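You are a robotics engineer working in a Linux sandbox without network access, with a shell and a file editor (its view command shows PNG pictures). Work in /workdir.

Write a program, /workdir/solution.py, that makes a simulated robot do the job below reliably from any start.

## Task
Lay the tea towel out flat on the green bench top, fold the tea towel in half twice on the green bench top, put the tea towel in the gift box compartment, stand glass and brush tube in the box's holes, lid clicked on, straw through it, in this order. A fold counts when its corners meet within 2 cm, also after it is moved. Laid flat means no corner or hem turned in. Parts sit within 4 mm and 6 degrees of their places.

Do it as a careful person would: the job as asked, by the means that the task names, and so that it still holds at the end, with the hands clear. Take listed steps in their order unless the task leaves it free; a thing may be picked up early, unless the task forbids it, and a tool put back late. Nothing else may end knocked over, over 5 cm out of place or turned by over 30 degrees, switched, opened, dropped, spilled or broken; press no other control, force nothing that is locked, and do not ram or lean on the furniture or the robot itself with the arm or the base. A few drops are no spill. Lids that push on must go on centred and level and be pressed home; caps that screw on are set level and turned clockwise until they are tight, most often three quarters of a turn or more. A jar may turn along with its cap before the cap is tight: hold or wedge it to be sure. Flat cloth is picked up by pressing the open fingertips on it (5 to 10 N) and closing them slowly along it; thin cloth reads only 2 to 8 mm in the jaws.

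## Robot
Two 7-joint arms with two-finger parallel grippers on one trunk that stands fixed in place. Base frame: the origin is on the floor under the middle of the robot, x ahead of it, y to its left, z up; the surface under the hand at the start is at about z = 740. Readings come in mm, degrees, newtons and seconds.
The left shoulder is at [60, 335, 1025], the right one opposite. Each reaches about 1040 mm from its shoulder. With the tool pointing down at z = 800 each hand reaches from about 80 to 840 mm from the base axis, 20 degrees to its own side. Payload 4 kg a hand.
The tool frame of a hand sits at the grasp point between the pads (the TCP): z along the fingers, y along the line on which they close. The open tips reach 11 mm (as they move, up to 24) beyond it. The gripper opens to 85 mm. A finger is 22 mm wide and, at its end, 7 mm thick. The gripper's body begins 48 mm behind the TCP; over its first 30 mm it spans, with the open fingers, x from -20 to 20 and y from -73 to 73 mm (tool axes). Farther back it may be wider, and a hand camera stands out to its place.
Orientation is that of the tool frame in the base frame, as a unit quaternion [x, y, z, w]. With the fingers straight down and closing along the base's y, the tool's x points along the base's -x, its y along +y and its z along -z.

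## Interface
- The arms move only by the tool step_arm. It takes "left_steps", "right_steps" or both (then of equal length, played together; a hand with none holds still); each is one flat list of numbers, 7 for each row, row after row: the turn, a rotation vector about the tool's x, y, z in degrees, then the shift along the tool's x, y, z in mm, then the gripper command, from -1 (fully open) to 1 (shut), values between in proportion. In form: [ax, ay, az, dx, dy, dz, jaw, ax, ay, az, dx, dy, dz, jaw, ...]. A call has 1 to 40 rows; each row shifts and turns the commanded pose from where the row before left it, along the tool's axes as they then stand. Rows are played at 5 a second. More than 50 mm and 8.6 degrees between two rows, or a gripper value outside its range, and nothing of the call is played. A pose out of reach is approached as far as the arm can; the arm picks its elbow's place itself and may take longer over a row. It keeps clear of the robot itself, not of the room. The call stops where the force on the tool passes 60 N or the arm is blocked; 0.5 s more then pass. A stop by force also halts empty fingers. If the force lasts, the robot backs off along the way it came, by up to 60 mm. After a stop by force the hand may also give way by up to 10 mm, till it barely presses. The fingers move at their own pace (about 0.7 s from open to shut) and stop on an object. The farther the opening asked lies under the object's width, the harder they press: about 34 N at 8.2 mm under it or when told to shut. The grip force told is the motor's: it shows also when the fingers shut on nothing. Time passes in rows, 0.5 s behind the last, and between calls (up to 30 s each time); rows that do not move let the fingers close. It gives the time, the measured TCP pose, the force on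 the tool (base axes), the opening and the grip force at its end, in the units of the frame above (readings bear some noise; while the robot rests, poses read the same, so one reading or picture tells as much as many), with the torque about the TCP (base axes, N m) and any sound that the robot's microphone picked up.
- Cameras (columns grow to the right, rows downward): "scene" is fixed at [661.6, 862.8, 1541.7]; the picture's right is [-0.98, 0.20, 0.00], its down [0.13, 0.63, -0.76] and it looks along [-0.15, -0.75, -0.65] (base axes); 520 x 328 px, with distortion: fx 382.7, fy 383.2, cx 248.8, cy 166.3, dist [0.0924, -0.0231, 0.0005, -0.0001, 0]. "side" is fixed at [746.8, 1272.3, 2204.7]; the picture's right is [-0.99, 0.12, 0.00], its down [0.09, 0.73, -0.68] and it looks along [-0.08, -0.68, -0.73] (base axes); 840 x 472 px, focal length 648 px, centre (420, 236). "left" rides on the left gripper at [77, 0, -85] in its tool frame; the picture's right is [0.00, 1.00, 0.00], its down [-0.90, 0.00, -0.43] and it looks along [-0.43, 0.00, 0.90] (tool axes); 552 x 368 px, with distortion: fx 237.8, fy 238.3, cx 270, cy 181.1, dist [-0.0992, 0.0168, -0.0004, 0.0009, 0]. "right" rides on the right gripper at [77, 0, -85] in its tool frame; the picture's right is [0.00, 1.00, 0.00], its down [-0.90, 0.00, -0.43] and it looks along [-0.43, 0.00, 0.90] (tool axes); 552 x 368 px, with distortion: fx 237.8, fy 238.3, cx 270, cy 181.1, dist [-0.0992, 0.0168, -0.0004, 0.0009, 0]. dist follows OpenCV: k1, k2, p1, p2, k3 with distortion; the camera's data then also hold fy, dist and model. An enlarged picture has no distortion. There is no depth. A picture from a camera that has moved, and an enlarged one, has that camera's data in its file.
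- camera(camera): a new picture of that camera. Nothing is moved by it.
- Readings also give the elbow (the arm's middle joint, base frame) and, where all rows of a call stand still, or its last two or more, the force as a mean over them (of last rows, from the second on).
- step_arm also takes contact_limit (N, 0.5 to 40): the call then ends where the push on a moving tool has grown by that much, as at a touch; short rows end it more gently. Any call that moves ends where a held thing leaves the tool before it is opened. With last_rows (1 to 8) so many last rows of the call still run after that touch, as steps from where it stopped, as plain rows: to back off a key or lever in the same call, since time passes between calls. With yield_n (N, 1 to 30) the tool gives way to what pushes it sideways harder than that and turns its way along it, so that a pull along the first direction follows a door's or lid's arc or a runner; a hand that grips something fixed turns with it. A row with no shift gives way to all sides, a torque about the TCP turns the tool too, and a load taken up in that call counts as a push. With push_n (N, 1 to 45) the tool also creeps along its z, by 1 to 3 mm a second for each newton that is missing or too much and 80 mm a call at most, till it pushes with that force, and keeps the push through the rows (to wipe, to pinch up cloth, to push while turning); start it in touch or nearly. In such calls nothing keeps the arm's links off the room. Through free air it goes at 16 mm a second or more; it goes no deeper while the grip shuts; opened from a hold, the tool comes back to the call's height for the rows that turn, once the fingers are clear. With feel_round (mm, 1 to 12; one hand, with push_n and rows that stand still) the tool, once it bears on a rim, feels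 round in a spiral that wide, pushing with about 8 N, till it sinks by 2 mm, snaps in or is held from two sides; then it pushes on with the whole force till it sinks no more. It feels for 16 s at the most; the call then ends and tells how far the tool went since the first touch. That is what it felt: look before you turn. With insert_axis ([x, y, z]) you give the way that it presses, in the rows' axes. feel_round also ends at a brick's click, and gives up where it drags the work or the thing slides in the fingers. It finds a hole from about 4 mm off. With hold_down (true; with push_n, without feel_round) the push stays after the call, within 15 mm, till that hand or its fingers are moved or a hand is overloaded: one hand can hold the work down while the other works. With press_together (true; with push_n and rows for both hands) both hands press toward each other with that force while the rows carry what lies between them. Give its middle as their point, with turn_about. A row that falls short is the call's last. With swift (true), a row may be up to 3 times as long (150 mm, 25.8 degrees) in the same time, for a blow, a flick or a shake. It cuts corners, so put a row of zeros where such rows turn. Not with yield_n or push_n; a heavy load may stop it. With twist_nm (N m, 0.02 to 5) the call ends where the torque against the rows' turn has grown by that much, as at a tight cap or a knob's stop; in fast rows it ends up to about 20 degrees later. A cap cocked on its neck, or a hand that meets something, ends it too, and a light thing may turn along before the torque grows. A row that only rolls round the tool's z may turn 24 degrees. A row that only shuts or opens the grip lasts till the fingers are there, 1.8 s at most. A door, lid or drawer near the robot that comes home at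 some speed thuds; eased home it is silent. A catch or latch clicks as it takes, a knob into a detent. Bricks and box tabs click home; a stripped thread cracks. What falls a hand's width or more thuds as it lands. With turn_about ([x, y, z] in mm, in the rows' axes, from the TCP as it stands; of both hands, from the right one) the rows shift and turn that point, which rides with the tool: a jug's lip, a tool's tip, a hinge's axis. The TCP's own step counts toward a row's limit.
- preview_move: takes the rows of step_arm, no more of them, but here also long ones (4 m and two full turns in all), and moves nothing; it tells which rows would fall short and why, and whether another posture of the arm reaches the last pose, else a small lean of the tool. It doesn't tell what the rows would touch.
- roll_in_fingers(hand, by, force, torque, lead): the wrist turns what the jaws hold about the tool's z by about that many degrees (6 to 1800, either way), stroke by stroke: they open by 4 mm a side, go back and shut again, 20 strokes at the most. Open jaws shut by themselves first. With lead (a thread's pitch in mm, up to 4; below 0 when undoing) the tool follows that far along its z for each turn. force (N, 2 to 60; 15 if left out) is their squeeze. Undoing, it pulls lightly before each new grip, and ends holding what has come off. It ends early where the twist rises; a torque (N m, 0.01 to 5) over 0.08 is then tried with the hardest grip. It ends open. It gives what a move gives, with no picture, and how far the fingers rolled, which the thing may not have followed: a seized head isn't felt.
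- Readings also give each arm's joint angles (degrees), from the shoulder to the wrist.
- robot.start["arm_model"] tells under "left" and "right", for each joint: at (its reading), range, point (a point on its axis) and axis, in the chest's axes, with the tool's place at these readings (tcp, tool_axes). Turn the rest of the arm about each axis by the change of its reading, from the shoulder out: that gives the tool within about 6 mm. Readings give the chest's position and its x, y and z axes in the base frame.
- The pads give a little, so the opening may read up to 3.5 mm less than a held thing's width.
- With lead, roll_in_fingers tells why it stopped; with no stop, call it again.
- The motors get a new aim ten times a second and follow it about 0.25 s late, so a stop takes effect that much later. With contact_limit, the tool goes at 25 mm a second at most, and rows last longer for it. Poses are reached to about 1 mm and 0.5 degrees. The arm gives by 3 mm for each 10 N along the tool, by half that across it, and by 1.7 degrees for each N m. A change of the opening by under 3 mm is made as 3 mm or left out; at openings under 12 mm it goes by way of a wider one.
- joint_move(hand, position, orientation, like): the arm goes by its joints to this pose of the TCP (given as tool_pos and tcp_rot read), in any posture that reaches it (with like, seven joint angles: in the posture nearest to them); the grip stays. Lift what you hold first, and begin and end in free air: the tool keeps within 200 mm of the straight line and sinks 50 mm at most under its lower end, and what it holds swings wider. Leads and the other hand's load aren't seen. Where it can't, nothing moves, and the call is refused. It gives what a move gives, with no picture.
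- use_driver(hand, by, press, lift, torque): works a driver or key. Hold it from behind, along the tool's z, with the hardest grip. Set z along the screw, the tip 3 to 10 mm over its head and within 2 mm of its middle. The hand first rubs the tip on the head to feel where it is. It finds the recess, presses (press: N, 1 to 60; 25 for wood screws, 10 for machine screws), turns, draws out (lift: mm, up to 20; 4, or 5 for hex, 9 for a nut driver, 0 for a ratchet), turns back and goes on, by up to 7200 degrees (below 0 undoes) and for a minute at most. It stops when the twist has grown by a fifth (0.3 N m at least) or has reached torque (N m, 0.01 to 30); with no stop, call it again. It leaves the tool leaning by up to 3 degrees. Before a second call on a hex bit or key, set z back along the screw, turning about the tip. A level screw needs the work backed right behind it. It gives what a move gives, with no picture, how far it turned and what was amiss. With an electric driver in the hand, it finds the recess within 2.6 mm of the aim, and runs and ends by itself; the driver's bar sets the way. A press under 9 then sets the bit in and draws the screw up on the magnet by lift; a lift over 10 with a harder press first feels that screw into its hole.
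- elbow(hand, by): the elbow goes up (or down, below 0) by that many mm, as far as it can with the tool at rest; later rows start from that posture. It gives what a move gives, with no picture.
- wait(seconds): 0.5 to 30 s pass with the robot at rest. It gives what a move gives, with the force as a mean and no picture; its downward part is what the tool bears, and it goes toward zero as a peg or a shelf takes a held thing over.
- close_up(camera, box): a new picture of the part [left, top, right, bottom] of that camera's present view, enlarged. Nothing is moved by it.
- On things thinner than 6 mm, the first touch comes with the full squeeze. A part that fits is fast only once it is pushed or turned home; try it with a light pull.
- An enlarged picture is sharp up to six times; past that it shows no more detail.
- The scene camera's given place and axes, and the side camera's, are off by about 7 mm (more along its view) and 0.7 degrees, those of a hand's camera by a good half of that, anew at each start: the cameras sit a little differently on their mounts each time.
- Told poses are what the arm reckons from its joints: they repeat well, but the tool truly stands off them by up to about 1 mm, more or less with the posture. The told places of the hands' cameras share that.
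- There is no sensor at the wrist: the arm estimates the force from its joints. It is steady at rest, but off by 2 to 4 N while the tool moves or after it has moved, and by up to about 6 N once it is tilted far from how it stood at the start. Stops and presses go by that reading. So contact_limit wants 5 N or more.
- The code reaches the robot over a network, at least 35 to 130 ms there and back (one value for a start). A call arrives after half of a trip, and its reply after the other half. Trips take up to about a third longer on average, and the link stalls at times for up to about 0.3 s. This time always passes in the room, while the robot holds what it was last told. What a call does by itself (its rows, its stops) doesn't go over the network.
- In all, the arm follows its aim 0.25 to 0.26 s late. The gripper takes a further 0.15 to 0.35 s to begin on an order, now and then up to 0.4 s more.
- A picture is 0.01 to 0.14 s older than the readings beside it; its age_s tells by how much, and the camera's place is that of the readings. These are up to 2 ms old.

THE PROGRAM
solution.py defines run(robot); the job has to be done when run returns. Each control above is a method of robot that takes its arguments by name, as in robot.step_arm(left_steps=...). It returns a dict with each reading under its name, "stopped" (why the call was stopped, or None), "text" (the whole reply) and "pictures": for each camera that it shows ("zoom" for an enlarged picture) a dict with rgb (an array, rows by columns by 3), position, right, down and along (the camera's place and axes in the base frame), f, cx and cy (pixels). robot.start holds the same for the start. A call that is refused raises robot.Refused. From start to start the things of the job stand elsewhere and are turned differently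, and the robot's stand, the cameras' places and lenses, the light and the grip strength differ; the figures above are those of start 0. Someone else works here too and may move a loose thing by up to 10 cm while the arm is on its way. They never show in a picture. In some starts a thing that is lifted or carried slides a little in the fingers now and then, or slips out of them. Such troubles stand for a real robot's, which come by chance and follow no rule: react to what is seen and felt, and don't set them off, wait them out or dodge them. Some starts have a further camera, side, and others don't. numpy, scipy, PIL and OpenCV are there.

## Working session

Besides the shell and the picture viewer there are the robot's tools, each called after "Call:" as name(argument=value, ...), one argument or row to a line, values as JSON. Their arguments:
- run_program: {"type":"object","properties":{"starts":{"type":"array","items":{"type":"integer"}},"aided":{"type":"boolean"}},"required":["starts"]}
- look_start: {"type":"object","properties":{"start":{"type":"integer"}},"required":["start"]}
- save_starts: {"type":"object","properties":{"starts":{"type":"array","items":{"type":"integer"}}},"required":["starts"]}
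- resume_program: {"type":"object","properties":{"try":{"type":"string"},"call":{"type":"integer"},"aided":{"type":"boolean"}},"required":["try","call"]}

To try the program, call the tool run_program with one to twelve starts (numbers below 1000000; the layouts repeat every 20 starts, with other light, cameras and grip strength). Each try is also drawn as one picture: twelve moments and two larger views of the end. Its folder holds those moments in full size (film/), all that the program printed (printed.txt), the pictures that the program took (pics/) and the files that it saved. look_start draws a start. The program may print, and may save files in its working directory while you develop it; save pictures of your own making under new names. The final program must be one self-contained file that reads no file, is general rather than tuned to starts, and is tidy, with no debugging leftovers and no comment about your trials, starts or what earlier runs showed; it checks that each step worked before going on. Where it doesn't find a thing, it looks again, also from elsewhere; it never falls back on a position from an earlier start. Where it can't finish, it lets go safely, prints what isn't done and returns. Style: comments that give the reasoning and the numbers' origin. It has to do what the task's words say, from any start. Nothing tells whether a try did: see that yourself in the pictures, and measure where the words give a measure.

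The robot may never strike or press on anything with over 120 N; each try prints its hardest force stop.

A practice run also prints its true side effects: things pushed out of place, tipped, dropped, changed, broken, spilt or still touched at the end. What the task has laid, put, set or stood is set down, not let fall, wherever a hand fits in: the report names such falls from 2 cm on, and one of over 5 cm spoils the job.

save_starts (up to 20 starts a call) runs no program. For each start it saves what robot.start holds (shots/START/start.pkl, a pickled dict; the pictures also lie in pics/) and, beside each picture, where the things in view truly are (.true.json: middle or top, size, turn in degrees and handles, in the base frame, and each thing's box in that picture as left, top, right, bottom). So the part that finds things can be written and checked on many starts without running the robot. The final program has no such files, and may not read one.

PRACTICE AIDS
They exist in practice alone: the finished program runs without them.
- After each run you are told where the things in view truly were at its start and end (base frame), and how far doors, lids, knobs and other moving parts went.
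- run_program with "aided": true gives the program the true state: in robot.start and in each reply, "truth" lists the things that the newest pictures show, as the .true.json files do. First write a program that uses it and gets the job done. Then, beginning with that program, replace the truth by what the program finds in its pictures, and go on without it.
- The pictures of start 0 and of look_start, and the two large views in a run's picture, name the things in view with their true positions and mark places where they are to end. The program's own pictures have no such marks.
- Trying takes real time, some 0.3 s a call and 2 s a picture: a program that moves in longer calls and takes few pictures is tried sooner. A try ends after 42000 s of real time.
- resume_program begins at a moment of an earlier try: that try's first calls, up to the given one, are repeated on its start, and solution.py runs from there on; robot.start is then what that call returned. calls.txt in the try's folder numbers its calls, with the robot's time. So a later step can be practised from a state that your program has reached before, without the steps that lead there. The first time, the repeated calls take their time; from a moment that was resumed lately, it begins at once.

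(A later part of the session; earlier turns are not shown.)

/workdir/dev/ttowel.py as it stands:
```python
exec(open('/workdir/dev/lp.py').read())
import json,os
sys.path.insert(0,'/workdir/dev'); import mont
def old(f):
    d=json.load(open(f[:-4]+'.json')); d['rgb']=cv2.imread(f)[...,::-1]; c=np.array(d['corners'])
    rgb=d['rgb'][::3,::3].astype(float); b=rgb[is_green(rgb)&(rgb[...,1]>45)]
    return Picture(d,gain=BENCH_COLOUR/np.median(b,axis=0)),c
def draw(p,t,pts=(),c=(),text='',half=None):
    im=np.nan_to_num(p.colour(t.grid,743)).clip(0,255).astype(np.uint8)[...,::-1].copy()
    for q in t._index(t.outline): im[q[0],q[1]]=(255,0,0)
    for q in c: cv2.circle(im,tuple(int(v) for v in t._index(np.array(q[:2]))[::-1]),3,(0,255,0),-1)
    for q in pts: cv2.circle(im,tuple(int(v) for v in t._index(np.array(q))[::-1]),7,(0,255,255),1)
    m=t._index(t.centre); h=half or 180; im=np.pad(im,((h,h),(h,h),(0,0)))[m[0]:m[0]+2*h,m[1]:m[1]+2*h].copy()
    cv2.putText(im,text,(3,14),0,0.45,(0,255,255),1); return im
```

```bash
cd /workdir && grep -vE "^(calib|survey|  TEXT)" runs/023_start0/log.txt | cut -c1-200 | sed -n '1,140p'
```

```text
{'tries': 3, 'flap': 26, 'force': False}
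edge 225.0 y0 190
LOOK 11 state t 42.2 real 145 ['whole', 0.19, [402.0, 432.0], 12, 204, 204]
     true [[478, 547, 762], [465, 467, 747], [316, 411, 777], [357, 493, 779]] open 0.17 top 810.0 sides [82, 161, 91, 133] diag 212 115
STATE 0.2 patches [153, 0, 168, 0] sides [180, 190, 224, 60] skew 89
  PINCH left OK [463.8, 535.8] yaw 222 W 58 lean [0.1, 0.0] F 4.6 w 1.5
LOOK 12 tail t 61.8 real 368 ['', 0.27, [479.0, 462.0], 42, 272, 178]
     true [[721, 761, 796], [585, 516, 741], [376, 374, 741], [539, 448, 741]] open 0.43 top 807.0 sides [285, 252, 179, 366] diag 521 82
LONG 507 [374.8, 374.5]
  PINCH right OK [393.7, 399.0] yaw -128 W 58 lean [10.0, 12.8] F 3.8 w 3.2
LOOK 13 diag t 82.1 real 661 ['whole', 0.61, [422.0, 451.0], 91, 480, 249]
     true [[304, 690, 741], [545, 529, 744], [325, 175, 759], [524, 337, 746]] open 0.6 top 765.0 sides [289, 417, 256, 415] diag 515 193
THIRD [546.0, 530.5] 392 [-1.0, -1.5]
  PINCH left OK [515.8, 522.4] yaw 235 W 52 lean [-1.9, 0.9] F 5.7 w 2.4
LOOK 14 state t 107.5 real 996 ['whole', 0.99, [432.0, 416.0], 90, 440, 299]
     true [[291, 636, 741], [579, 611, 741], [578, 196, 741], [296, 200, 741]] open 0.96 top 753.0 sides [289, 415, 282, 436] diag 525 499
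STATE 1.0 patches [198, 535, 562, 261] sides [282, 435, 285, 420] skew 23
  PINCH right OK [315.8, 226.2] yaw -89 W 52 lean [2.5, 0.1] F 7.0 w 2.4
  PINCH left OK [311.7, 613.2] yaw 271 W 52 lean [1.8, 0.2] F 4.6 w 2.4
LOOK 15 state t 132.5 real 1244 ['whole', 1.02, [435.0, 402.0], 90, 441, 296]
     true [[290, 619, 741], [579, 612, 741], [581, 181, 741], [290, 191, 742]] open 1.0 top 751.0 sides [289, 431, 291, 428] diag 525 510
STATE 1.0 patches [423, 477, 409, 353] sides [291, 429, 289, 430] skew 15
  PINCH right OK [435.5, 209.0] yaw -92 W 46 lean [0.1, -0.1] F 5.6 w 2.7
  PINCH left OK [434.8, 594.8] yaw 268 W 46 lean [-0.1, 0.1] F 8.2 w 2.4
LOOK 16 fold1 t 153.4 real 1457 ['whole', 0.52, [488.0, 409.0], 90, 444, 156]
     true [[556, 629, 741], [556, 619, 743], [558, 189, 743], [555, 194, 742]] open 0.51 top 752.0 sides [10, 430, 5, 435] diag 440 425
FOLD1 [443, 147, 437, 146] [[-3.0, 5.0, -1.0], [0.0, -10.0, 2.0]]
  slide [[[488.0, 409.0, 180.0], [515.0, 620.0, 270.0]]] F [np.float64(5.0)] [[0.1, -3.6, 3.5]]
LOOK 17 end t 166.2 real 1543 ['whole', 0.51, [517.0, 613.0], 174, 436, 162]
     true [[307, 703, 741], [318, 702, 743], [738, 655, 743], [732, 652, 741]] open 0.49 top 759.0 sides [11, 422, 7, 428] diag 433 417
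  end [[294.0, 558.0], [309.0, 703.0]] along -3.5
  slide [[[356.0, 627.0, 177.0], [300.0, 640.0, 180.0]]] F [np.float64(4.1)] [[3.3, -0.1, 5.0]]
LOOK 18 end t 177.8 real 1599 ['whole', 0.52, [456.0, 632.0], 175, 441, 151]
     true [[249, 724, 741], [260, 721, 743], [679, 687, 743], [676, 684, 741]] open 0.51 top 755.0 sides [11, 420, 4, 428] diag 431 417
  end [[232.0, 580.0], [248.0, 724.0]] along -5.4
  slide [[[295.0, 647.0, 175.0], [256.0, 640.0, 180.0]]] F [np.float64(7.2)] [[2.7, -1.5, 4.9]]
LOOK 19 end t 188.9 real 1649 ['whole', 0.52, [423.0, 635.0], 178, 441, 153]
     true [[208, 714, 730], [216, 711, 741], [642, 700, 743], [639, 697, 741]] open 0.52 top 755.0 sides [13, 426, 4, 431] diag 434 423
  end [[208.0, 571.0], [213.0, 712.0]] along 0.0
  CLAMP 2.4 [-0.9, -1.6, 2.2] [-145, 76, -48, 123, -7, 20, 32]
  far [453.5, 707.0] 455.0 goal [429.0, 645.0] [[327, 711, 863], [322, 712, 851], [454, 706, 743], [452, 703, 741]]
     over 46 [428.3, 645.2, 755.7] [[448, 707, 761], [436, 707, 758], [454, 706, 743], [452, 702, 741]] [-33, 77, -19, 41, 35, 108, -71]
LOOK 22 fold2 t 216.1 real 1865 ['whole', 0.26, [344.0, 636.0], 179, 216, 152]
     true [[445, 710, 751], [439, 708, 750], [454, 706, 743], [452, 703, 741]] open 0.26 top 757.0 sides [6, 16, 4, 14] diag 12 16
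FOLD2 ['max', 17, 'xy', 15, [[-2, 3, 11], [-8, 1, 10], [6, -1, 3], [4, -4, 1]]]
  UNWIND left [-106.8, -23.7, -145.2, 62.0, -1.4, 75.2, -28.4]
  UNWOUND [-1.7, 14.6, -0.9, 79.6, -0.1, 85.8, 1.0]
LOOK 26 end t 235.4 real 1913 ['whole', 0.26, [344.0, 636.0], 179, 216, 152]
     true [[445, 710, 751], [439, 708, 750], [454, 706, 743], [452, 703, 741]] open 0.26 top 757.0 sides [6, 16, 4, 14] diag 12 16
  end [[236.0, 565.0], [239.0, 712.0]] along -0.9
  slide [[[313.0, 637.0, 179.0], [272.0, 640.0, 180.0]]] F [np.float64(-0.1)] [[0.7, -0.1, 0.0]]
LOOK 27 end t 246.4 real 1967 ['whole', 0.28, [332.0, 642.0], 180, 230, 166]
     true [[406, 728, 741], [426, 708, 749], [448, 707, 744], [446, 703, 742]] open 0.28 top 765.0 sides [29, 22, 4, 47] diag 47 21
  end [[228.0, 564.0], [217.0, 712.0]] along 0.0
  slide [[[298.0, 638.0, 180.0], [272.0, 640.0, 180.0]]] F [np.float64(4.0)] [[2.1, -0.2, 3.3]]
LOOK 28 end t 257.2 real 2023 ['whole', 0.27, [312.0, 645.0], 180, 222, 166]
     true [[381, 731, 741], [402, 711, 749], [424, 710, 744], [422, 706, 742]] open 0.28 top 761.0 sides [30, 22, 4, 48] diag 47 21
  end [[213.0, 568.0], [202.0, 712.0]] along 0.0
STACK ['max', 48, 'xy', 48, [[-26, 16, 1], [-5, -4, 9], [17, -4, 4], [15, -8, 2]]]
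  CLAMP 4.1 [-0.1, -0.7, 6.2] [-115, 59, -4, 126, -70, 51, 94]
  SHORT [('left', array([ 539.8,  -28.9, 1067.2]), array([701., -85., 967.,  86.,  19.,  -7.,   0.]), [26.7, 37.6, -29.6, 54.3, 24.7, 84.7, 20.2])]
FAILED the arm does not reach its aim ['File "solution.py", line 1126, in put_in_box', 'File "solution.py", line 829, in lead', 'File "solution.py", line 300, in move']
  SHORT [('right', array([ 376.1,   19.8, 1000.3]), array([ 375.,   20., 1060., -135.,    0.,    0.,   85.]), [14.6, 35.6, -57.7, 82.5, 30.1, 78.4, -28.7])]
LOOK 33 state t 310.3 real 2567 ['whole', 0.21, [506.0, 378.0], 63, 203, 166]
     true [[563, 383, 741], [490, 407, 741], [514, 410, 741], [499, 426, 742]] open 0.2 top 799.0 sides [76, 24, 21, 77] diag 55 21
STATE 0.2 patches [0, 0, 0, 0] sides [161, 155, 139, 157] skew -22
  PINCH left OK [413.7, 337.7] yaw 210 W 58 lean [0.2, 0.1] F 6.5 w 6.5
LOOK 34 tail t 329.8 real 2762 ['', 0.03, [614.0, 483.0], 146, 135, 47]
     true [[559, 505, 741], [577, 481, 741], [694, 754, 754], [697, 741, 761]] open 0.4 top 812.0 sides [30, 297, 15, 274] diag 283 287
LONG 303 [576.6, 480.3]
LOOK 35 state t 335.1 real 2800 ['whole', 0.42, [678.0, 645.0], 75, 370, 157]
     true [[559, 507, 741], [577, 483, 741], [695, 751, 743], [696, 739, 744]] open 0.4 top 795.0 sides [30, 292, 12, 269] diag 279 282
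STATE 0.4 patches [0, 0, 0, 0] sides [154, 331, 139, 325] skew 29
  PINCH left OK [677.6, 645.4] yaw 207 W 52 lean [0.2, 0.1] F 3.8 w 2.0
LOOK 36 state t 358.1 real 3021 ['whole', 0.36, [642.0, 650.0], 27, 280, 217]
     true [[646, 532, 747], [692, 605, 750], [607, 562, 741], [529, 565, 747]] open 0.35 top 781.0 sides [86, 95, 78, 121] diag 49 167
STATE 0.4 patches [551, 0, 0, 0] sides [118, 260, 195, 232] skew 18
  PINCH left OK [538.6, 586.3] yaw 245 W 58 lean [0.0, 0.2] F 7.1 w 2.7
LOOK 37 tail t 378.1 real 3170 ['', 0.19, [548.0, 459.0], 143, 188, 171]
     true [[489, 451, 748], [543, 356, 741], [529, 615, 744], [701, 730, 780]] open 0.46 top 784.0 sides [109, 259, 210, 351] diag 168 407
LONG 431 [545.0, 354.3]
LOOK 38 state t 383.6 real 3199 ['whole', 0.48, [627.0, 577.0], 54, 457, 208]
     true [[489, 451, 747], [543, 357, 741], [529, 617, 744], [710, 774, 750]] open 0.47 top 775.0 sides [108, 260, 239, 391] diag 170 449
STATE 0.5 patches [0, 184, 254, 0] sides [193, 394, 38, 448] skew 87
  PINCH left OK [554.0, 618.4] yaw 177 W 58 lean [0.0, 0.0] F 7.6 w 3.6
LOOK 39 tail t 403.0 real 3374 ['', 0.02, [575.0, 508.0], 146, 91, 44]
     true [[670, 567, 741], [572, 479, 751], [703, 729, 767], [593, 607, 754]] open 0.27 top 790.0 sides [132, 282, 164, 87] diag 167 129
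LONG 301 [574.5, 482.0]
LOOK 40 state t 409.2 real 3419 ['whole', 0.29, [647.0, 640.0], 76, 348, 176]
     true [[677, 568, 742], [576, 481, 750], [767, 758, 741], [597, 611, 750]] open 0.29 top 787.0 sides [133, 336, 224, 91] diag 210 131
STATE 0.3 patches [0, 162, 58, 218] sides [153, 332, 69, 265] skew -82
  PINCH left OK [713.7, 771.0] yaw 268 W 58 lean [0.6, 22.8] F 6.4 w 5.6
LOOK 41 tail t 432.0 real 3648 ['', 0.11, [538.0, 473.0], 57, 148, 111]
     true [[522, 397, 741], [598, 528, 741], [725, 722, 741], [644, 621, 741]] open 0.31 top 794.0 sides [151, 231, 129, 255] diag 383 103
LONG 406 [520.0, 396.4]
LOOK 42 state t 437.4 real 3681 ['whole', 0.32, [609.0, 603.0], 57, 438, 136]
     true [[522, 398, 741], [598, 528, 741], [773, 732, 754], [644, 621, 741]] open 0.33 top 774.0 sides [150, 269, 170, 254] diag 418 103
STATE 0.3 patches [580, 0, 15, 407] sides [75, 415, 61, 432] skew -3
  PINCH left OK [522.2, 423.0] yaw 267 W 58 lean [0.3, -0.0] F 12.7 w 3.6
LOOK 43 tail t 458.2 real 3842 ['', 0.15, [515.0, 491.0], 154, 162, 156]
     true [[700, 726, 770], [675, 630, 745], [412, 453, 745], [481, 505, 755]] open 0.41 top 783.0 sides [102, 317, 86, 311] diag 397 231
LONG 422 [412.7, 453.7]
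LOOK 44 state t 463.5 real 3876 ['whole', 0.41, [612.0, 594.0], 50, 472, 157]
     true [[701, 728, 751], [678, 633, 747], [413, 455, 745], [483, 507, 754]] open 0.41 top 768.0 sides [97, 319, 87, 310] diag 396 232
STATE 0.4 patches [0, 409, 0, 0] sides [161, 457, 52, 384] skew -60
  PINCH left OK [434.0, 464.7] yaw 209 W 58 lean [0.1, 0.1] F 8.9 w 3.6
LOOK 45 tail t 483.4 real 4060 ['', 0.09, [548.0, 492.0], 146, 134, 104]
     true [[545, 448, 742], [594, 452, 761], [705, 733, 779], [670, 674, 741]] open 0.3 top 795.0 sides [52, 302, 78, 258] diag 328 235
LONG 359 [503.2, 459.7]
LOOK 46 state t 489.3 real 4094 ['whole', 0.3, [624.0, 617.0], 59, 406, 133]
     true [[545, 448, 742], [595, 452, 761], [759, 742, 745], [669, 675, 741]] open 0.31 top 773.0 sides [53, 333, 112, 258] diag 363 235
STATE 0.3 patches [405, 0, 13, 130] sides [128, 378, 63, 341] skew -4
  PINCH left OK [586.2, 467.4] yaw 114 W 58 lean [0.0, 0.3] F 9.8 w 2.7
LOOK 47 tail t 510.0 real 4261 ['', 0.19, [505.0, 509.0], 15, 258, 153]
     true [[587, 576, 747], [713, 749, 799], [586, 484, 746], [399, 410, 741]] open 0.43 top 799.0 sides [220, 298, 201, 250] diag 92 465
LONG 464 [398.5, 409.8]
  PINCH right OK [419.1, 432.9] yaw -132 W 58 lean [16.9, 18.7] F 5.1 w 2.4
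LOOK 48 diag t 531.1 real 4480 ['whole', 0.56, [411.0, 442.0], 90, 463, 223]
     true [[450, 541, 741], [299, 659, 745], [523, 324, 741], [310, 187, 761]] open 0.53 top 776.0 sides [191, 403, 254, 381] diag 228 472
THIRD [495.0, 565.3] 397 [-45.0, -24.3]
  PINCH left OK [466.5, 552.5] yaw 244 W 52 lean [-1.8, 1.3] F 7.8 w 2.7
LOOK 49 state t 554.0 real 4668 ['whole', 0.9, [453.0, 424.0], 83, 441, 280]
     true [[536, 572, 741], [353, 649, 754], [299, 222, 744], [555, 196, 741]] open 0.87 top 771.0 sides [198, 430, 257, 376] diag 422 496
STATE 0.9 patches [256, 470, 461, 0] sides [264, 439, 226, 423] skew 16
  PINCH right OK [321.7, 242.9] yaw -97 W 52 lean [2.0, -0.0] F 3.0 w 2.7
  PINCH left OK [368.5, 631.8] yaw 263 W 52 lean [2.1, -0.1] F 5.5 w 3.2
LOOK 50 state t 578.8 real 4807 ['whole', 0.94, [426.0, 397.0], 88, 430, 295]
     true [[577, 599, 741], [299, 608, 741], [272, 202, 752], [512, 244, 741]] open 0.91 top 766.0 sides [278, 407, 243, 360] diag 500 421
STATE 0.9 patches [0, 162, 112, 522] sides [282, 408, 288, 386] skew -37
  PINCH right OK [291.6, 220.5] yaw -93 W 52 lean [1.7, -0.4] F 4.6 w 2.7
  PINCH left OK [308.8, 580.6] yaw 267 W 52 lean [1.9, -0.3] F 9.0 w 3.6
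LOOK 51 state t 602.8 real 4971 ['whole', 0.95, [418.0, 413.0], 91, 434, 296]
     true [[556, 626, 741], [275, 611, 741], [275, 209, 747], [518, 265, 741]] open 0.92 top 766.0 sides [281, 402, 249, 362] diag 502 422
STATE 1.0 patches [0, 99, 141, 537] sides [285, 400, 290, 384] skew -40
  PINCH left OK [538.7, 610.8] yaw 226 W 58 lean [-0.2, 0.2] F 9.0 w 3.2
LOOK 52 tail t 623.0 real 5115 ['', 0.18, [523.0, 445.0], 56, 218, 146]
     true [[730, 770, 769], [523, 605, 748], [493, 333, 741], [469, 465, 745]] open 0.34 top 782.0 sides [265, 273, 134, 402] diag 497 150
LONG 471 [492.2, 333.8]
  PINCH right OK [505.3, 361.9] yaw -115 W 58 lean [8.7, 18.5] F 2.0 w 2.4
LOOK 53 diag t 642.5 real 5304 ['whole', 0.57, [430.0, 454.0], 91, 488, 243]
```

```bash
cd /workdir && cat dev/showz.py dev/showl.py; for k in 2 4 9 11 15 6 1; do echo "== $k"; grep -B8 -m1 "^FOLD1" runs/023_start$k/log.txt | cut -c1-190 | grep -E "LOOK|true|STATE|PINCH" ; done; grep -h "slide" runs/022_start*/log.txt | grep -E "390|, 640.0, 26" | head -20 | cut -c1-200
```

```text
exec(open('/workdir/dev/ttowel.py').read())
# usage: showz.py out cols half step files...  : top views centred on the true towel
ims=[]; half=float(sys.argv[3]); st=float(sys.argv[4])
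for f in sys.argv[5:]:
    p,d=load(f); tr=d['truth'].get('tea towel'); c=np.array(tr['own_corners']) if tr else []
    cen=np.array((tr.get('centre') or tr.get('top'))[:2],float) if tr else np.array([400.,640])
    if os.environ.get('CORNER'): cen=c[np.argsort(-c[:,0])[:int(os.environ['CORNER'])],:2].mean(0)
    g=square(cen,half,st); im=np.nan_to_num(p.colour(g,float(os.environ.get('Z',746)))).clip(0,255).astype(np.uint8)[...,::-1].copy()
    ix=lambda q:tuple(int(v) for v in np.round((g[0,0]-np.array(q[:2]))/st)[::-1])
    for i,q in enumerate(c):
        u=ix(p.place(p.pixel(q[:2],q[2]),float(os.environ.get('Z',746)))); cv2.circle(im,u,3,[(0,255,0),(255,0,0),(0,255,255),(255,0,255)][i],1)
    cv2.putText(im,f.split('start')[1][:-4],(3,14),0,0.45,(0,255,255),1); ims.append(im)
n=int(sys.argv[2]); ims+=[np.zeros_like(ims[0])]*(-len(ims)%n)
cv2.imwrite(sys.argv[1],np.vstack([np.hstack(ims[i:i+n]) for i in range(0,len(ims),n)]))
exec(open('/workdir/dev/ttowel.py').read())
# usage: showl.py out cols files...  : top views with outline and true corners
ims=[]
for f in sys.argv[3:]:
    p,d=load(f); tr=d['truth'].get('tea towel'); c=np.array(tr['own_corners']) if tr else []
    cen=np.array([480.,540.])
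    g=square(cen,330,1.5); im=np.nan_to_num(p.colour(g,743)).clip(0,255).astype(np.uint8)[...,::-1].copy()
    ix=lambda q:tuple(int(v) for v in np.round((g[0,0]-np.array(q[:2]))/1.5)[::-1])
    for q in c: cv2.circle(im,ix(q),4,(0,255,0),1)
    cv2.putText(im,f.split('start')[1][:-4],(3,14),0,0.45,(0,255,255),1); ims.append(im)
n=int(sys.argv[2]); ims+=[np.zeros_like(ims[0])]*(-len(ims)%n)
cv2.imwrite(sys.argv[1],np.vstack([np.hstack(ims[i:i+n]) for i in range(0,len(ims),n)]))
== 2
LOOK 16 state t 146.8 real 1397 ['whole', 1.04, [480.0, 555.0], 89, 446, 300]
     true [[339, 775, 741], [631, 758, 741], [615, 323, 741], [327, 346, 745]] open 1.0 top 754.0 sides [292, 435, 288, 429] diag 529 512
STATE 1.0 patches [488, 517, 553, 405] sides [291, 432, 294, 436] skew 15
  PINCH right OK [478.2, 359.5] yaw -92 W 46 lean [1.3, 20.3] F 5.8 w 2.4
  PINCH left OK [480.8, 749.8] yaw 268 W 46 lean [-0.2, 0.1] F 6.5 w 2.4
LOOK 17 fold1 t 168.4 real 1552 ['whole', 0.53, [496.0, 559.0], 93, 457, 157]
     true [[557, 783, 742], [560, 768, 742], [548, 332, 743], [566, 349, 750]] open 0.52 top 762.0 sides [15, 436, 25, 434] diag 451 419
== 4
  PINCH left OK [360.0, 686.6] yaw 271 W 52 lean [2.1, -0.1] F 7.8 w 1.7
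LOOK 30 state t 316.1 real 2927 ['whole', 1.01, [484.0, 478.0], 85, 444, 299]
     true [[609, 243, 742], [319, 283, 745], [358, 705, 750], [645, 676, 741]] open 0.99 top 754.0 sides [292, 423, 288, 434] diag 525 510
STATE 1.0 patches [537, 492, 416, 535] sides [293, 430, 291, 434] skew 17
  PINCH right OK [464.4, 285.8] yaw -97 W 46 lean [0.6, 4.0] F 5.5 w 2.3
  PINCH left OK [497.4, 673.2] yaw 263 W 46 lean [-0.2, -0.3] F 9.2 w 2.3
LOOK 31 fold1 t 336.2 real 3072 ['whole', 0.52, [537.0, 486.0], 90, 443, 157]
     true [[607, 266, 747], [588, 290, 741], [605, 705, 743], [605, 700, 744]] open 0.52 top 750.0 sides [31, 415, 5, 434] diag 439 410
== 9
LOOK 20 state t 187.8 real 1718 ['whole', 1.04, [495.0, 481.0], 93, 441, 301]
     true [[356, 255, 741], [650, 266, 741], [633, 701, 741], [349, 682, 762]] open 1.0 top 762.0 sides [294, 435, 285, 427] diag 525 513
STATE 1.0 patches [472, 535, 447, 456] sides [294, 439, 288, 435] skew -1
  PINCH right OK [505.1, 283.7] yaw -87 W 46 lean [-0.4, 10.5] F 4.6 w 2.7
  PINCH left OK [488.9, 677.0] yaw 273 W 46 lean [0.0, 0.0] F 7.0 w 2.7
LOOK 21 fold1 t 208.0 real 1837 ['whole', 0.52, [491.0, 473.0], 91, 452, 153]
     true [[558, 249, 741], [559, 251, 742], [557, 686, 741], [538, 666, 741]] open 0.5 top 761.0 sides [2, 435, 27, 417] diag 437 415
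== 11
LOOK 33 state t 379.9 real 3160 ['whole', 1.02, [497.0, 499.0], 88, 440, 299]
     true [[629, 278, 750], [341, 298, 741], [358, 722, 747], [636, 702, 760]] open 0.99 top 760.0 sides [288, 424, 279, 424] diag 520 500
STATE 1.0 patches [546, 463, 400, 479] sides [294, 426, 289, 436] skew 15
  PINCH right OK [489.7, 307.4] yaw -94 W 46 lean [0.8, 11.6] F 1.8 w 2.3
  PINCH left OK [502.5, 694.6] yaw 266 W 46 lean [-0.1, 0.2] F 7.6 w 2.9
LOOK 34 fold1 t 400.2 real 3286 ['whole', 0.52, [492.0, 509.0], 91, 447, 157]
     true [[560, 293, 753], [559, 297, 748], [556, 731, 747], [547, 721, 760]] open 0.51 top 760.0 sides [6, 434, 18, 428] diag 438 424
== 15
LOOK 25 state t 261.4 real 2303 ['whole', 1.03, [479.0, 509.0], 88, 443, 300]
     true [[342, 734, 745], [634, 721, 743], [619, 288, 745], [328, 308, 741]] open 1.0 top 749.0 sides [292, 433, 291, 426] diag 525 514
STATE 1.0 patches [497, 470, 450, 472] sides [293, 429, 292, 436] skew 14
  PINCH right OK [474.0, 316.1] yaw -94 W 46 lean [1.0, 10.7] F 6.4 w 2.3
  PINCH left OK [487.5, 704.8] yaw 266 W 46 lean [0.2, 0.1] F 6.1 w 2.9
LOOK 26 fold1 t 281.1 real 2478 ['whole', 0.52, [487.0, 510.0], 90, 448, 153]
     true [[558, 732, 741], [562, 728, 746], [546, 293, 749], [556, 303, 752]] open 0.51 top 761.0 sides [7, 435, 14, 429] diag 439 425
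== 6
LOOK 50 state t 559.5 real 4482 ['whole', 1.02, [476.0, 517.0], 87, 442, 301]
     true [[634, 727, 741], [340, 735, 741], [323, 309, 745], [610, 294, 749]] open 0.99 top 751.0 sides [294, 426, 287, 433] diag 521 517
STATE 1.0 patches [555, 382, 452, 569] sides [291, 427, 294, 438] skew -1
  PINCH right OK [468.0, 320.2] yaw -92 W 46 lean [0.5, 11.8] F 6.0 w 2.8
  PINCH left OK [485.5, 709.0] yaw 268 W 46 lean [0.2, 0.1] F 6.0 w 2.8
LOOK 51 fold1 t 581.3 real 4616 ['whole', 0.53, [489.0, 514.0], 90, 447, 157]
     true [[557, 733, 742], [556, 730, 741], [549, 294, 741], [559, 299, 752]] open 0.51 top 758.0 sides [3, 436, 15, 434] diag 439 431
== 1
LOOK 16 state t 142.0 real 1328 ['whole', 1.03, [480.0, 407.0], 92, 443, 300]
     true [[326, 615, 741], [615, 620, 755], [633, 192, 742], [339, 192, 741]] open 1.0 top 755.0 sides [289, 428, 294, 423] diag 522 509
STATE 1.0 patches [490, 499, 384, 463] sides [294, 423, 295, 436] skew 3
  PINCH right OK [486.8, 213.5] yaw -89 W 46 lean [-0.4, 0.1] F 7.2 w 3.2
  PINCH left OK [475.4, 599.3] yaw 271 W 46 lean [0.2, 0.1] F 9.6 w 3.2
LOOK 17 fold1 t 163.2 real 1492 ['whole', 0.52, [488.0, 409.0], 90, 447, 154]
     true [[554, 629, 745], [553, 619, 756], [558, 189, 748], [554, 197, 745]] open 0.51 top 756.0 sides [14, 430, 9, 432] diag 440 422
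  slide [[[391.0, 638.0, 116.0], [390.0, 640.0, 264.0]]] F [np.float64(2.5)] [[0.0, -1.3, 0.8]]
  slide [[[393.0, 636.0, 115.0], [390.0, 640.0, 265.0]]] F [np.float64(2.4)] [[-0.3, -0.1, 1.2]]
```

```bash
cd /workdir && R=runs/023_start; python3 dev/showz.py /tmp/a.png 4 250 1.1 ${R}2/s16_state.png ${R}4/s30_state.png ${R}9/s20_state.png ${R}11/s33_state.png ${R}2/s17_fold1.png ${R}4/s31_fold1.png ${R}9/s21_fold1.png ${R}11/s34_fold1.png; grep -h -A3 "slide" runs/022_start*/log.txt | grep -E "slide|STACK" | grep -B1 STACK | cut -c1-170 | head -40
```

```text
  slide [[[391.0, 638.0, 116.0], [390.0, 640.0, 264.0]]] F [np.float64(2.5)] [[0.0, -1.3, 0.8]]
STACK [208, 152, 226, 152] ['max', 22, [[-8, -6, 12], [-2, 12, 15], [4, -2, 6], [6, -3, 1]]]
  slide [[[369.0, 637.0, 129.0], [301.0, 652.0, 147.0]]] F [np.float64(3.9)] [[0.8, -1.3, 3.1]]
STACK [220, 148, 223, 151] ['max', 20, [[-8, 2, 8], [-6, 7, 7], [6, -3, 4], [8, -5, 1]]]
--
  slide [[[393.0, 636.0, 115.0], [390.0, 640.0, 265.0]]] F [np.float64(2.4)] [[-0.3, -0.1, 1.2]]
STACK [225, 132, 229, 151] ['max', 27, [[-7, -7, 6], [-5, 16, 13], [3, -3, 4], [8, -5, 2]]]
  slide [[[373.0, 663.0, 125.0], [300.0, 652.0, 147.0]]] F [np.float64(4.8)] [[2.0, -0.9, 3.4]]
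STACK [226, 134, 229, 149] ['max', 26, [[-4, -10, 3], [-12, 13, 6], [6, -2, 3], [10, -2, 1]]]
```

View /tmp/a.png

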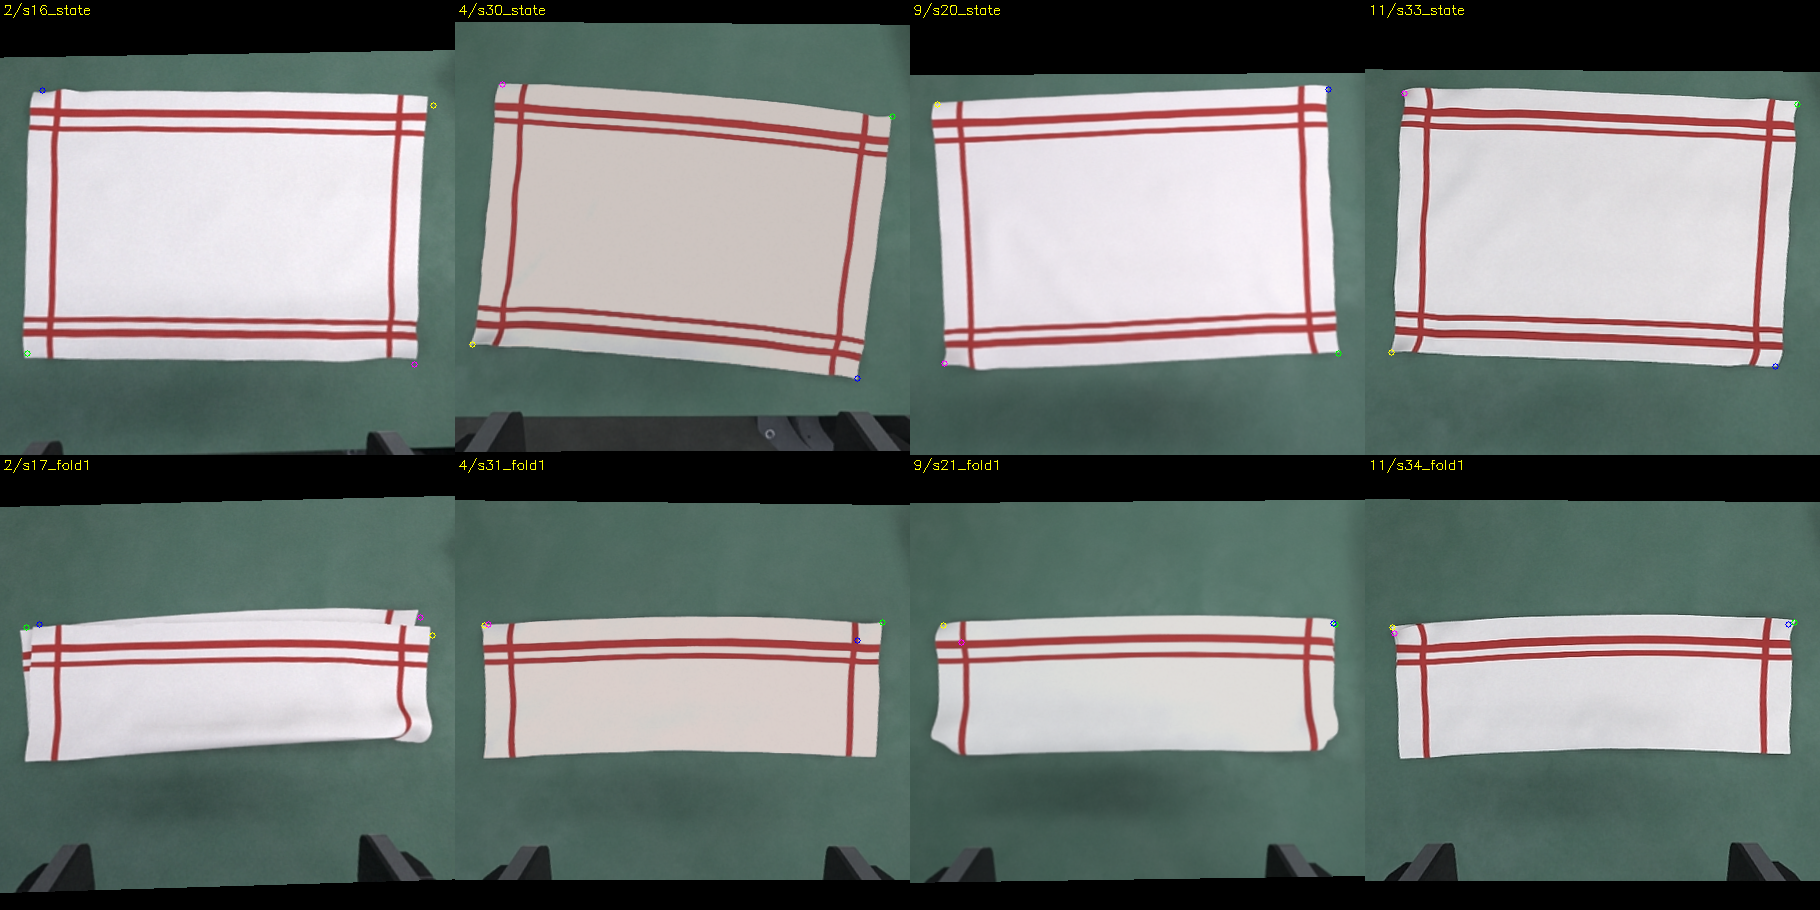

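```bash
cd /workdir && cat > /tmp/seq.py <<'E'
import re,sys,glob,numpy as np,ast
for f in sys.argv[1:]:
    L=open(f).read().split('\n'); print('==',f); pins=[]; prev=None
    for i,l in enumerate(L):
        if l.startswith('  PINCH') and 'OK' in l: pins.append(np.array(ast.literal_eval(re.search(r'\[[^\]]*\]',l).group(0))))
        if l.startswith('  slide'): pins.append('slide')
        if l.startswith('LOOK') and L[i+1].startswith('     true'):
            c=np.array(ast.literal_eval(re.search(r'\[\[.*\]\]',L[i+1]).group(0))); tag=l.split()[2]; op=float(re.search(r'open ([\d.]+)',L[i+1]).group(1))
            held=[]
            for p in pins:
                if isinstance(p,str): held.append('sl')
                elif prev is not None:
                    d=np.linalg.norm(prev[:,:2]-p,axis=1); held.append('%d(%d)'%(d.argmin(),d.min()))
            pins=[]; prev=c
            if tag in('state','diag','fold1') and (op>0.85 or tag!='state') : print(' ',tag,l.split()[1],'t',l.split()[4],'held',held,'z',(c[:,2]-741).tolist(),'open',op,'near',np.argsort(c[:,0])[:2].tolist(), L[i+2][6:45] if tag=='state' else '')
            if tag=='fold1': print('   ',L[i+2][26:]); break
E
python3 /tmp/seq.py runs/023_start{1,2,3,4,8,9,10,11,13,15}/log.txt
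```

```text
== runs/023_start1/log.txt
  diag 13 t 82.1 held ['2(31)'] z [0, 10, 33, 5] open 0.62 near [0, 2] 
  state 14 t 105.4 held ['1(26)'] z [0, 15, 21, 0] open 0.96 near [0, 3] 1.0 patches [308, 517, 537, 418] sides 
  state 15 t 129.6 held ['3(32)', '0(31)'] z [0, 14, 0, 1] open 0.98 near [0, 3] 1.0 patches [465, 423, 301, 461] sides 
  state 16 t 142.0 held ['sl'] z [0, 14, 1, 0] open 1.0 near [0, 3] 1.0 patches [490, 499, 384, 463] sides 
  fold1 17 t 163.2 held ['2(147)', '1(141)'] z [4, 15, 7, 4] open 0.51 near [1, 0] 
     [[-4.0, 8.0, -3.0], [-1.0, -10.0, 11.0]]
== runs/023_start2/log.txt
  diag 13 t 80.9 held ['2(32)'] z [3, 1, 25, 9] open 0.61 near [0, 2] 
  state 14 t 103.2 held ['1(29)'] z [0, 0, 3, 0] open 0.95 near [3, 0] 1.0 patches [373, 524, 531, 319] sides 
  state 15 t 135.0 held ['0(27)', '3(38)'] z [0, 0, 0, 5] open 0.98 near [3, 0] 1.0 patches [497, 265, 481, 380] sides 
  state 16 t 146.8 held ['sl'] z [0, 0, 0, 4] open 1.0 near [3, 0] 1.0 patches [488, 517, 553, 405] sides 
  fold1 17 t 168.4 held ['2(141)', '0(144)'] z [1, 1, 2, 9] open 0.52 near [2, 0] 
     [[3.0, -15.0, 0.0], [18.0, 17.0, 7.0]]
== runs/023_start3/log.txt
  diag 13 t 82.9 held ['2(37)'] z [10, 2, 46, 19] open 0.59 near [0, 2] 
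  state 14 t 105.6 held ['1(30)'] z [0, 0, 7, 0] open 0.94 near [0, 3] 1.0 patches [216, 513, 461, 420] sides 
  state 15 t 129.6 held ['3(31)', '0(33)'] z [0, 0, 0, 0] open 0.98 near [0, 3] 1.0 patches [490, 99, 344, 429] sides [
  state 16 t 141.3 held ['sl'] z [0, 0, 0, 0] open 1.0 near [3, 0] 1.0 patches [506, 540, 560, 420] sides 
  fold1 17 t 161.8 held ['3(148)', '1(146)'] z [0, 2, 5, 3] open 0.52 near [0, 1] 
     [[-1.0, 4.0, -2.0], [0.0, -7.0, 2.0]]
== runs/023_start4/log.txt
  diag 28 t 270.7 held ['0(31)'] z [25, 0, 3, 0] open 0.57 near [2, 0] 
  state 29 t 292.4 held ['3(31)'] z [18, 23, 1, 0] open 0.93 near [2, 1] 1.0 patches [420, 459, 420, 119] sides 
  state 30 t 316.1 held ['1(20)', '2(29)'] z [1, 4, 9, 0] open 0.99 near [1, 2] 1.0 patches [537, 492, 416, 535] sides 
  fold1 31 t 336.2 held ['1(145)', '2(142)'] z [6, 0, 2, 3] open 0.52 near [1, 2] 
     [[-19.0, 24.0, -6.0], [0.0, -5.0, 1.0]]
== runs/023_start8/log.txt
  diag 13 t 82.7 held ['2(30)'] z [9, 3, 34, 7] open 0.56 near [0, 2] 
  state 14 t 105.9 held ['1(32)'] z [0, 1, 28, 0] open 0.94 near [3, 0] 1.0 patches [263, 535, 562, 456] sides 
  state 15 t 130.5 held ['3(29)', '0(31)'] z [0, 1, 6, 1] open 1.0 near [3, 0] 1.0 patches [488, 454, 445, 452] sides 
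  fold1 16 t 151.9 held ['3(143)', '0(145)'] z [0, 3, 7, 1] open 0.52 near [0, 3] 
     [[-1.0, 5.0, -6.0], [2.0, -5.0, 3.0]]
== runs/023_start9/log.txt
  diag 17 t 129.3 held ['1(32)'] z [4, 19, 0, 2] open 0.56 near [3, 1] 
  state 18 t 151.8 held ['2(29)'] z [0, 0, 0, 8] open 0.9 near [0, 3] 0.9 patches [141, 540, 555, 258] sides 
  state 19 t 176.0 held ['0(32)', '3(27)'] z [2, 0, 0, 22] open 0.99 near [3, 0] 1.0 patches [423, 535, 22, 477] sides [
  state 20 t 187.8 held ['sl'] z [0, 0, 0, 21] open 1.0 near [3, 0] 1.0 patches [472, 535, 447, 456] sides 
  fold1 21 t 208.0 held ['1(145)', '3(139)'] z [0, 1, 0, 0] open 0.5 near [3, 2] 
     [[-19.0, -20.0, 0.0], [1.0, 2.0, 1.0]]
== runs/023_start10/log.txt
  diag 13 t 75.8 held ['2(30)'] z [5, 0, 40, 2] open 0.57 near [0, 2] 
  state 14 t 97.9 held ['1(31)'] z [0, 0, 32, 0] open 0.94 near [0, 3] 1.0 patches [382, 526, 553, 400] sides 
  state 15 t 109.9 held ['sl'] z [0, 0, 15, 0] open 0.96 near [0, 3] 1.0 patches [447, 515, 555, 414] sides 
  state 16 t 133.9 held ['3(30)', '0(31)'] z [0, 0, 6, 2] open 0.96 near [3, 0] 1.0 patches [470, 472, 123, 378] sides 
  state 17 t 145.6 held ['sl'] z [0, 0, 3, 0] open 0.99 near [0, 3] 1.0 patches [508, 555, 434, 362] sides 
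  fold1 18 t 165.3 held ['3(148)', '1(142)'] z [1, 0, 7, 5] open 0.51 near [0, 1] 
     [[-3.0, 5.0, -2.0], [2.0, -6.0, -1.0]]
== runs/023_start11/log.txt
  diag 27 t 255.4 held ['0(28)'] z [51, 12, 0, 18] open 0.58 near [2, 0] 
  state 28 t 277.5 held ['3(22)'] z [9, 0, 1, 13] open 0.98 near [1, 2] 1.0 patches [409, 418, 425, 391] sides 
  state 29 t 304.2 held ['1(31)', '2(31)'] z [6, 0, 6, 13] open 0.98 near [2, 1] 1.0 patches [490, 306, 148, 393] sides 
  state 30 t 317.0 held ['sl'] z [6, 0, 6, 14] open 0.99 near [2, 1] 1.0 patches [544, 407, 369, 396] sides 
  state 31 t 342.1 held ['0(25)', '3(20)'] z [11, 0, 2, 17] open 0.98 near [1, 2] 1.0 patches [348, 425, 434, 139] sides 
  state 32 t 368.0 held ['1(32)', '2(30)'] z [9, 0, 13, 17] open 0.99 near [1, 2] 1.0 patches [391, 353, 123, 463] sides 
  state 33 t 379.9 held ['sl'] z [9, 0, 6, 19] open 0.99 near [1, 2] 1.0 patches [546, 463, 400, 479] sides 
  fold1 34 t 400.2 held ['0(142)', '3(133)'] z [12, 7, 6, 19] open 0.51 near [3, 2] 
     [[-9.0, -10.0, 13.0], [-1.0, 4.0, -5.0]]
== runs/023_start13/log.txt
  diag 21 t 177.7 held ['0(35)'] z [49, 1, 22, 0] open 0.57 near [2, 0] 
  state 22 t 200.3 held ['3(31)'] z [33, 0, 4, 0] open 0.94 near [2, 1] 1.0 patches [310, 477, 479, 441] sides 
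  state 23 t 224.3 held ['1(30)', '2(29)'] z [7, 0, 12, 0] open 0.93 near [1, 2] 1.0 patches [533, 204, 189, 540] sides 
  state 24 t 236.4 held ['sl'] z [7, 0, 18, 0] open 0.99 near [1, 2] 1.0 patches [524, 387, 330, 535] sides 
  state 25 t 261.9 held ['0(27)', '3(31)'] z [12, 0, 13, 0] open 1.0 near [1, 2] 1.0 patches [384, 420, 438, 461] sides 
  fold1 26 t 283.3 held ['0(142)', '2(143)'] z [9, 5, 0, 1] open 0.51 near [0, 1] 
     [[0.0, 5.0, -4.0], [1.0, -1.0, 1.0]]
== runs/023_start15/log.txt
  diag 22 t 198.6 held ['2(31)'] z [16, 1, 33, 11] open 0.58 near [0, 2] 
  state 23 t 223.1 held ['1(31)'] z [0, 2, 26, 0] open 0.93 near [3, 0] 1.0 patches [168, 513, 452, 456] sides 
  state 24 t 249.5 held ['3(29)', '0(33)'] z [12, 2, 7, 0] open 0.98 near [0, 3] 1.0 patches [492, 166, 360, 479] sides 
  state 25 t 261.4 held ['sl'] z [4, 2, 4, 0] open 1.0 near [3, 0] 1.0 patches [497, 470, 450, 472] sides 
  fold1 26 t 281.1 held ['3(146)', '1(147)'] z [0, 5, 8, 11] open 0.51 near [2, 3] 
     [[4.0, -4.0, 5.0], [10.0, 10.0, 3.0]]
```

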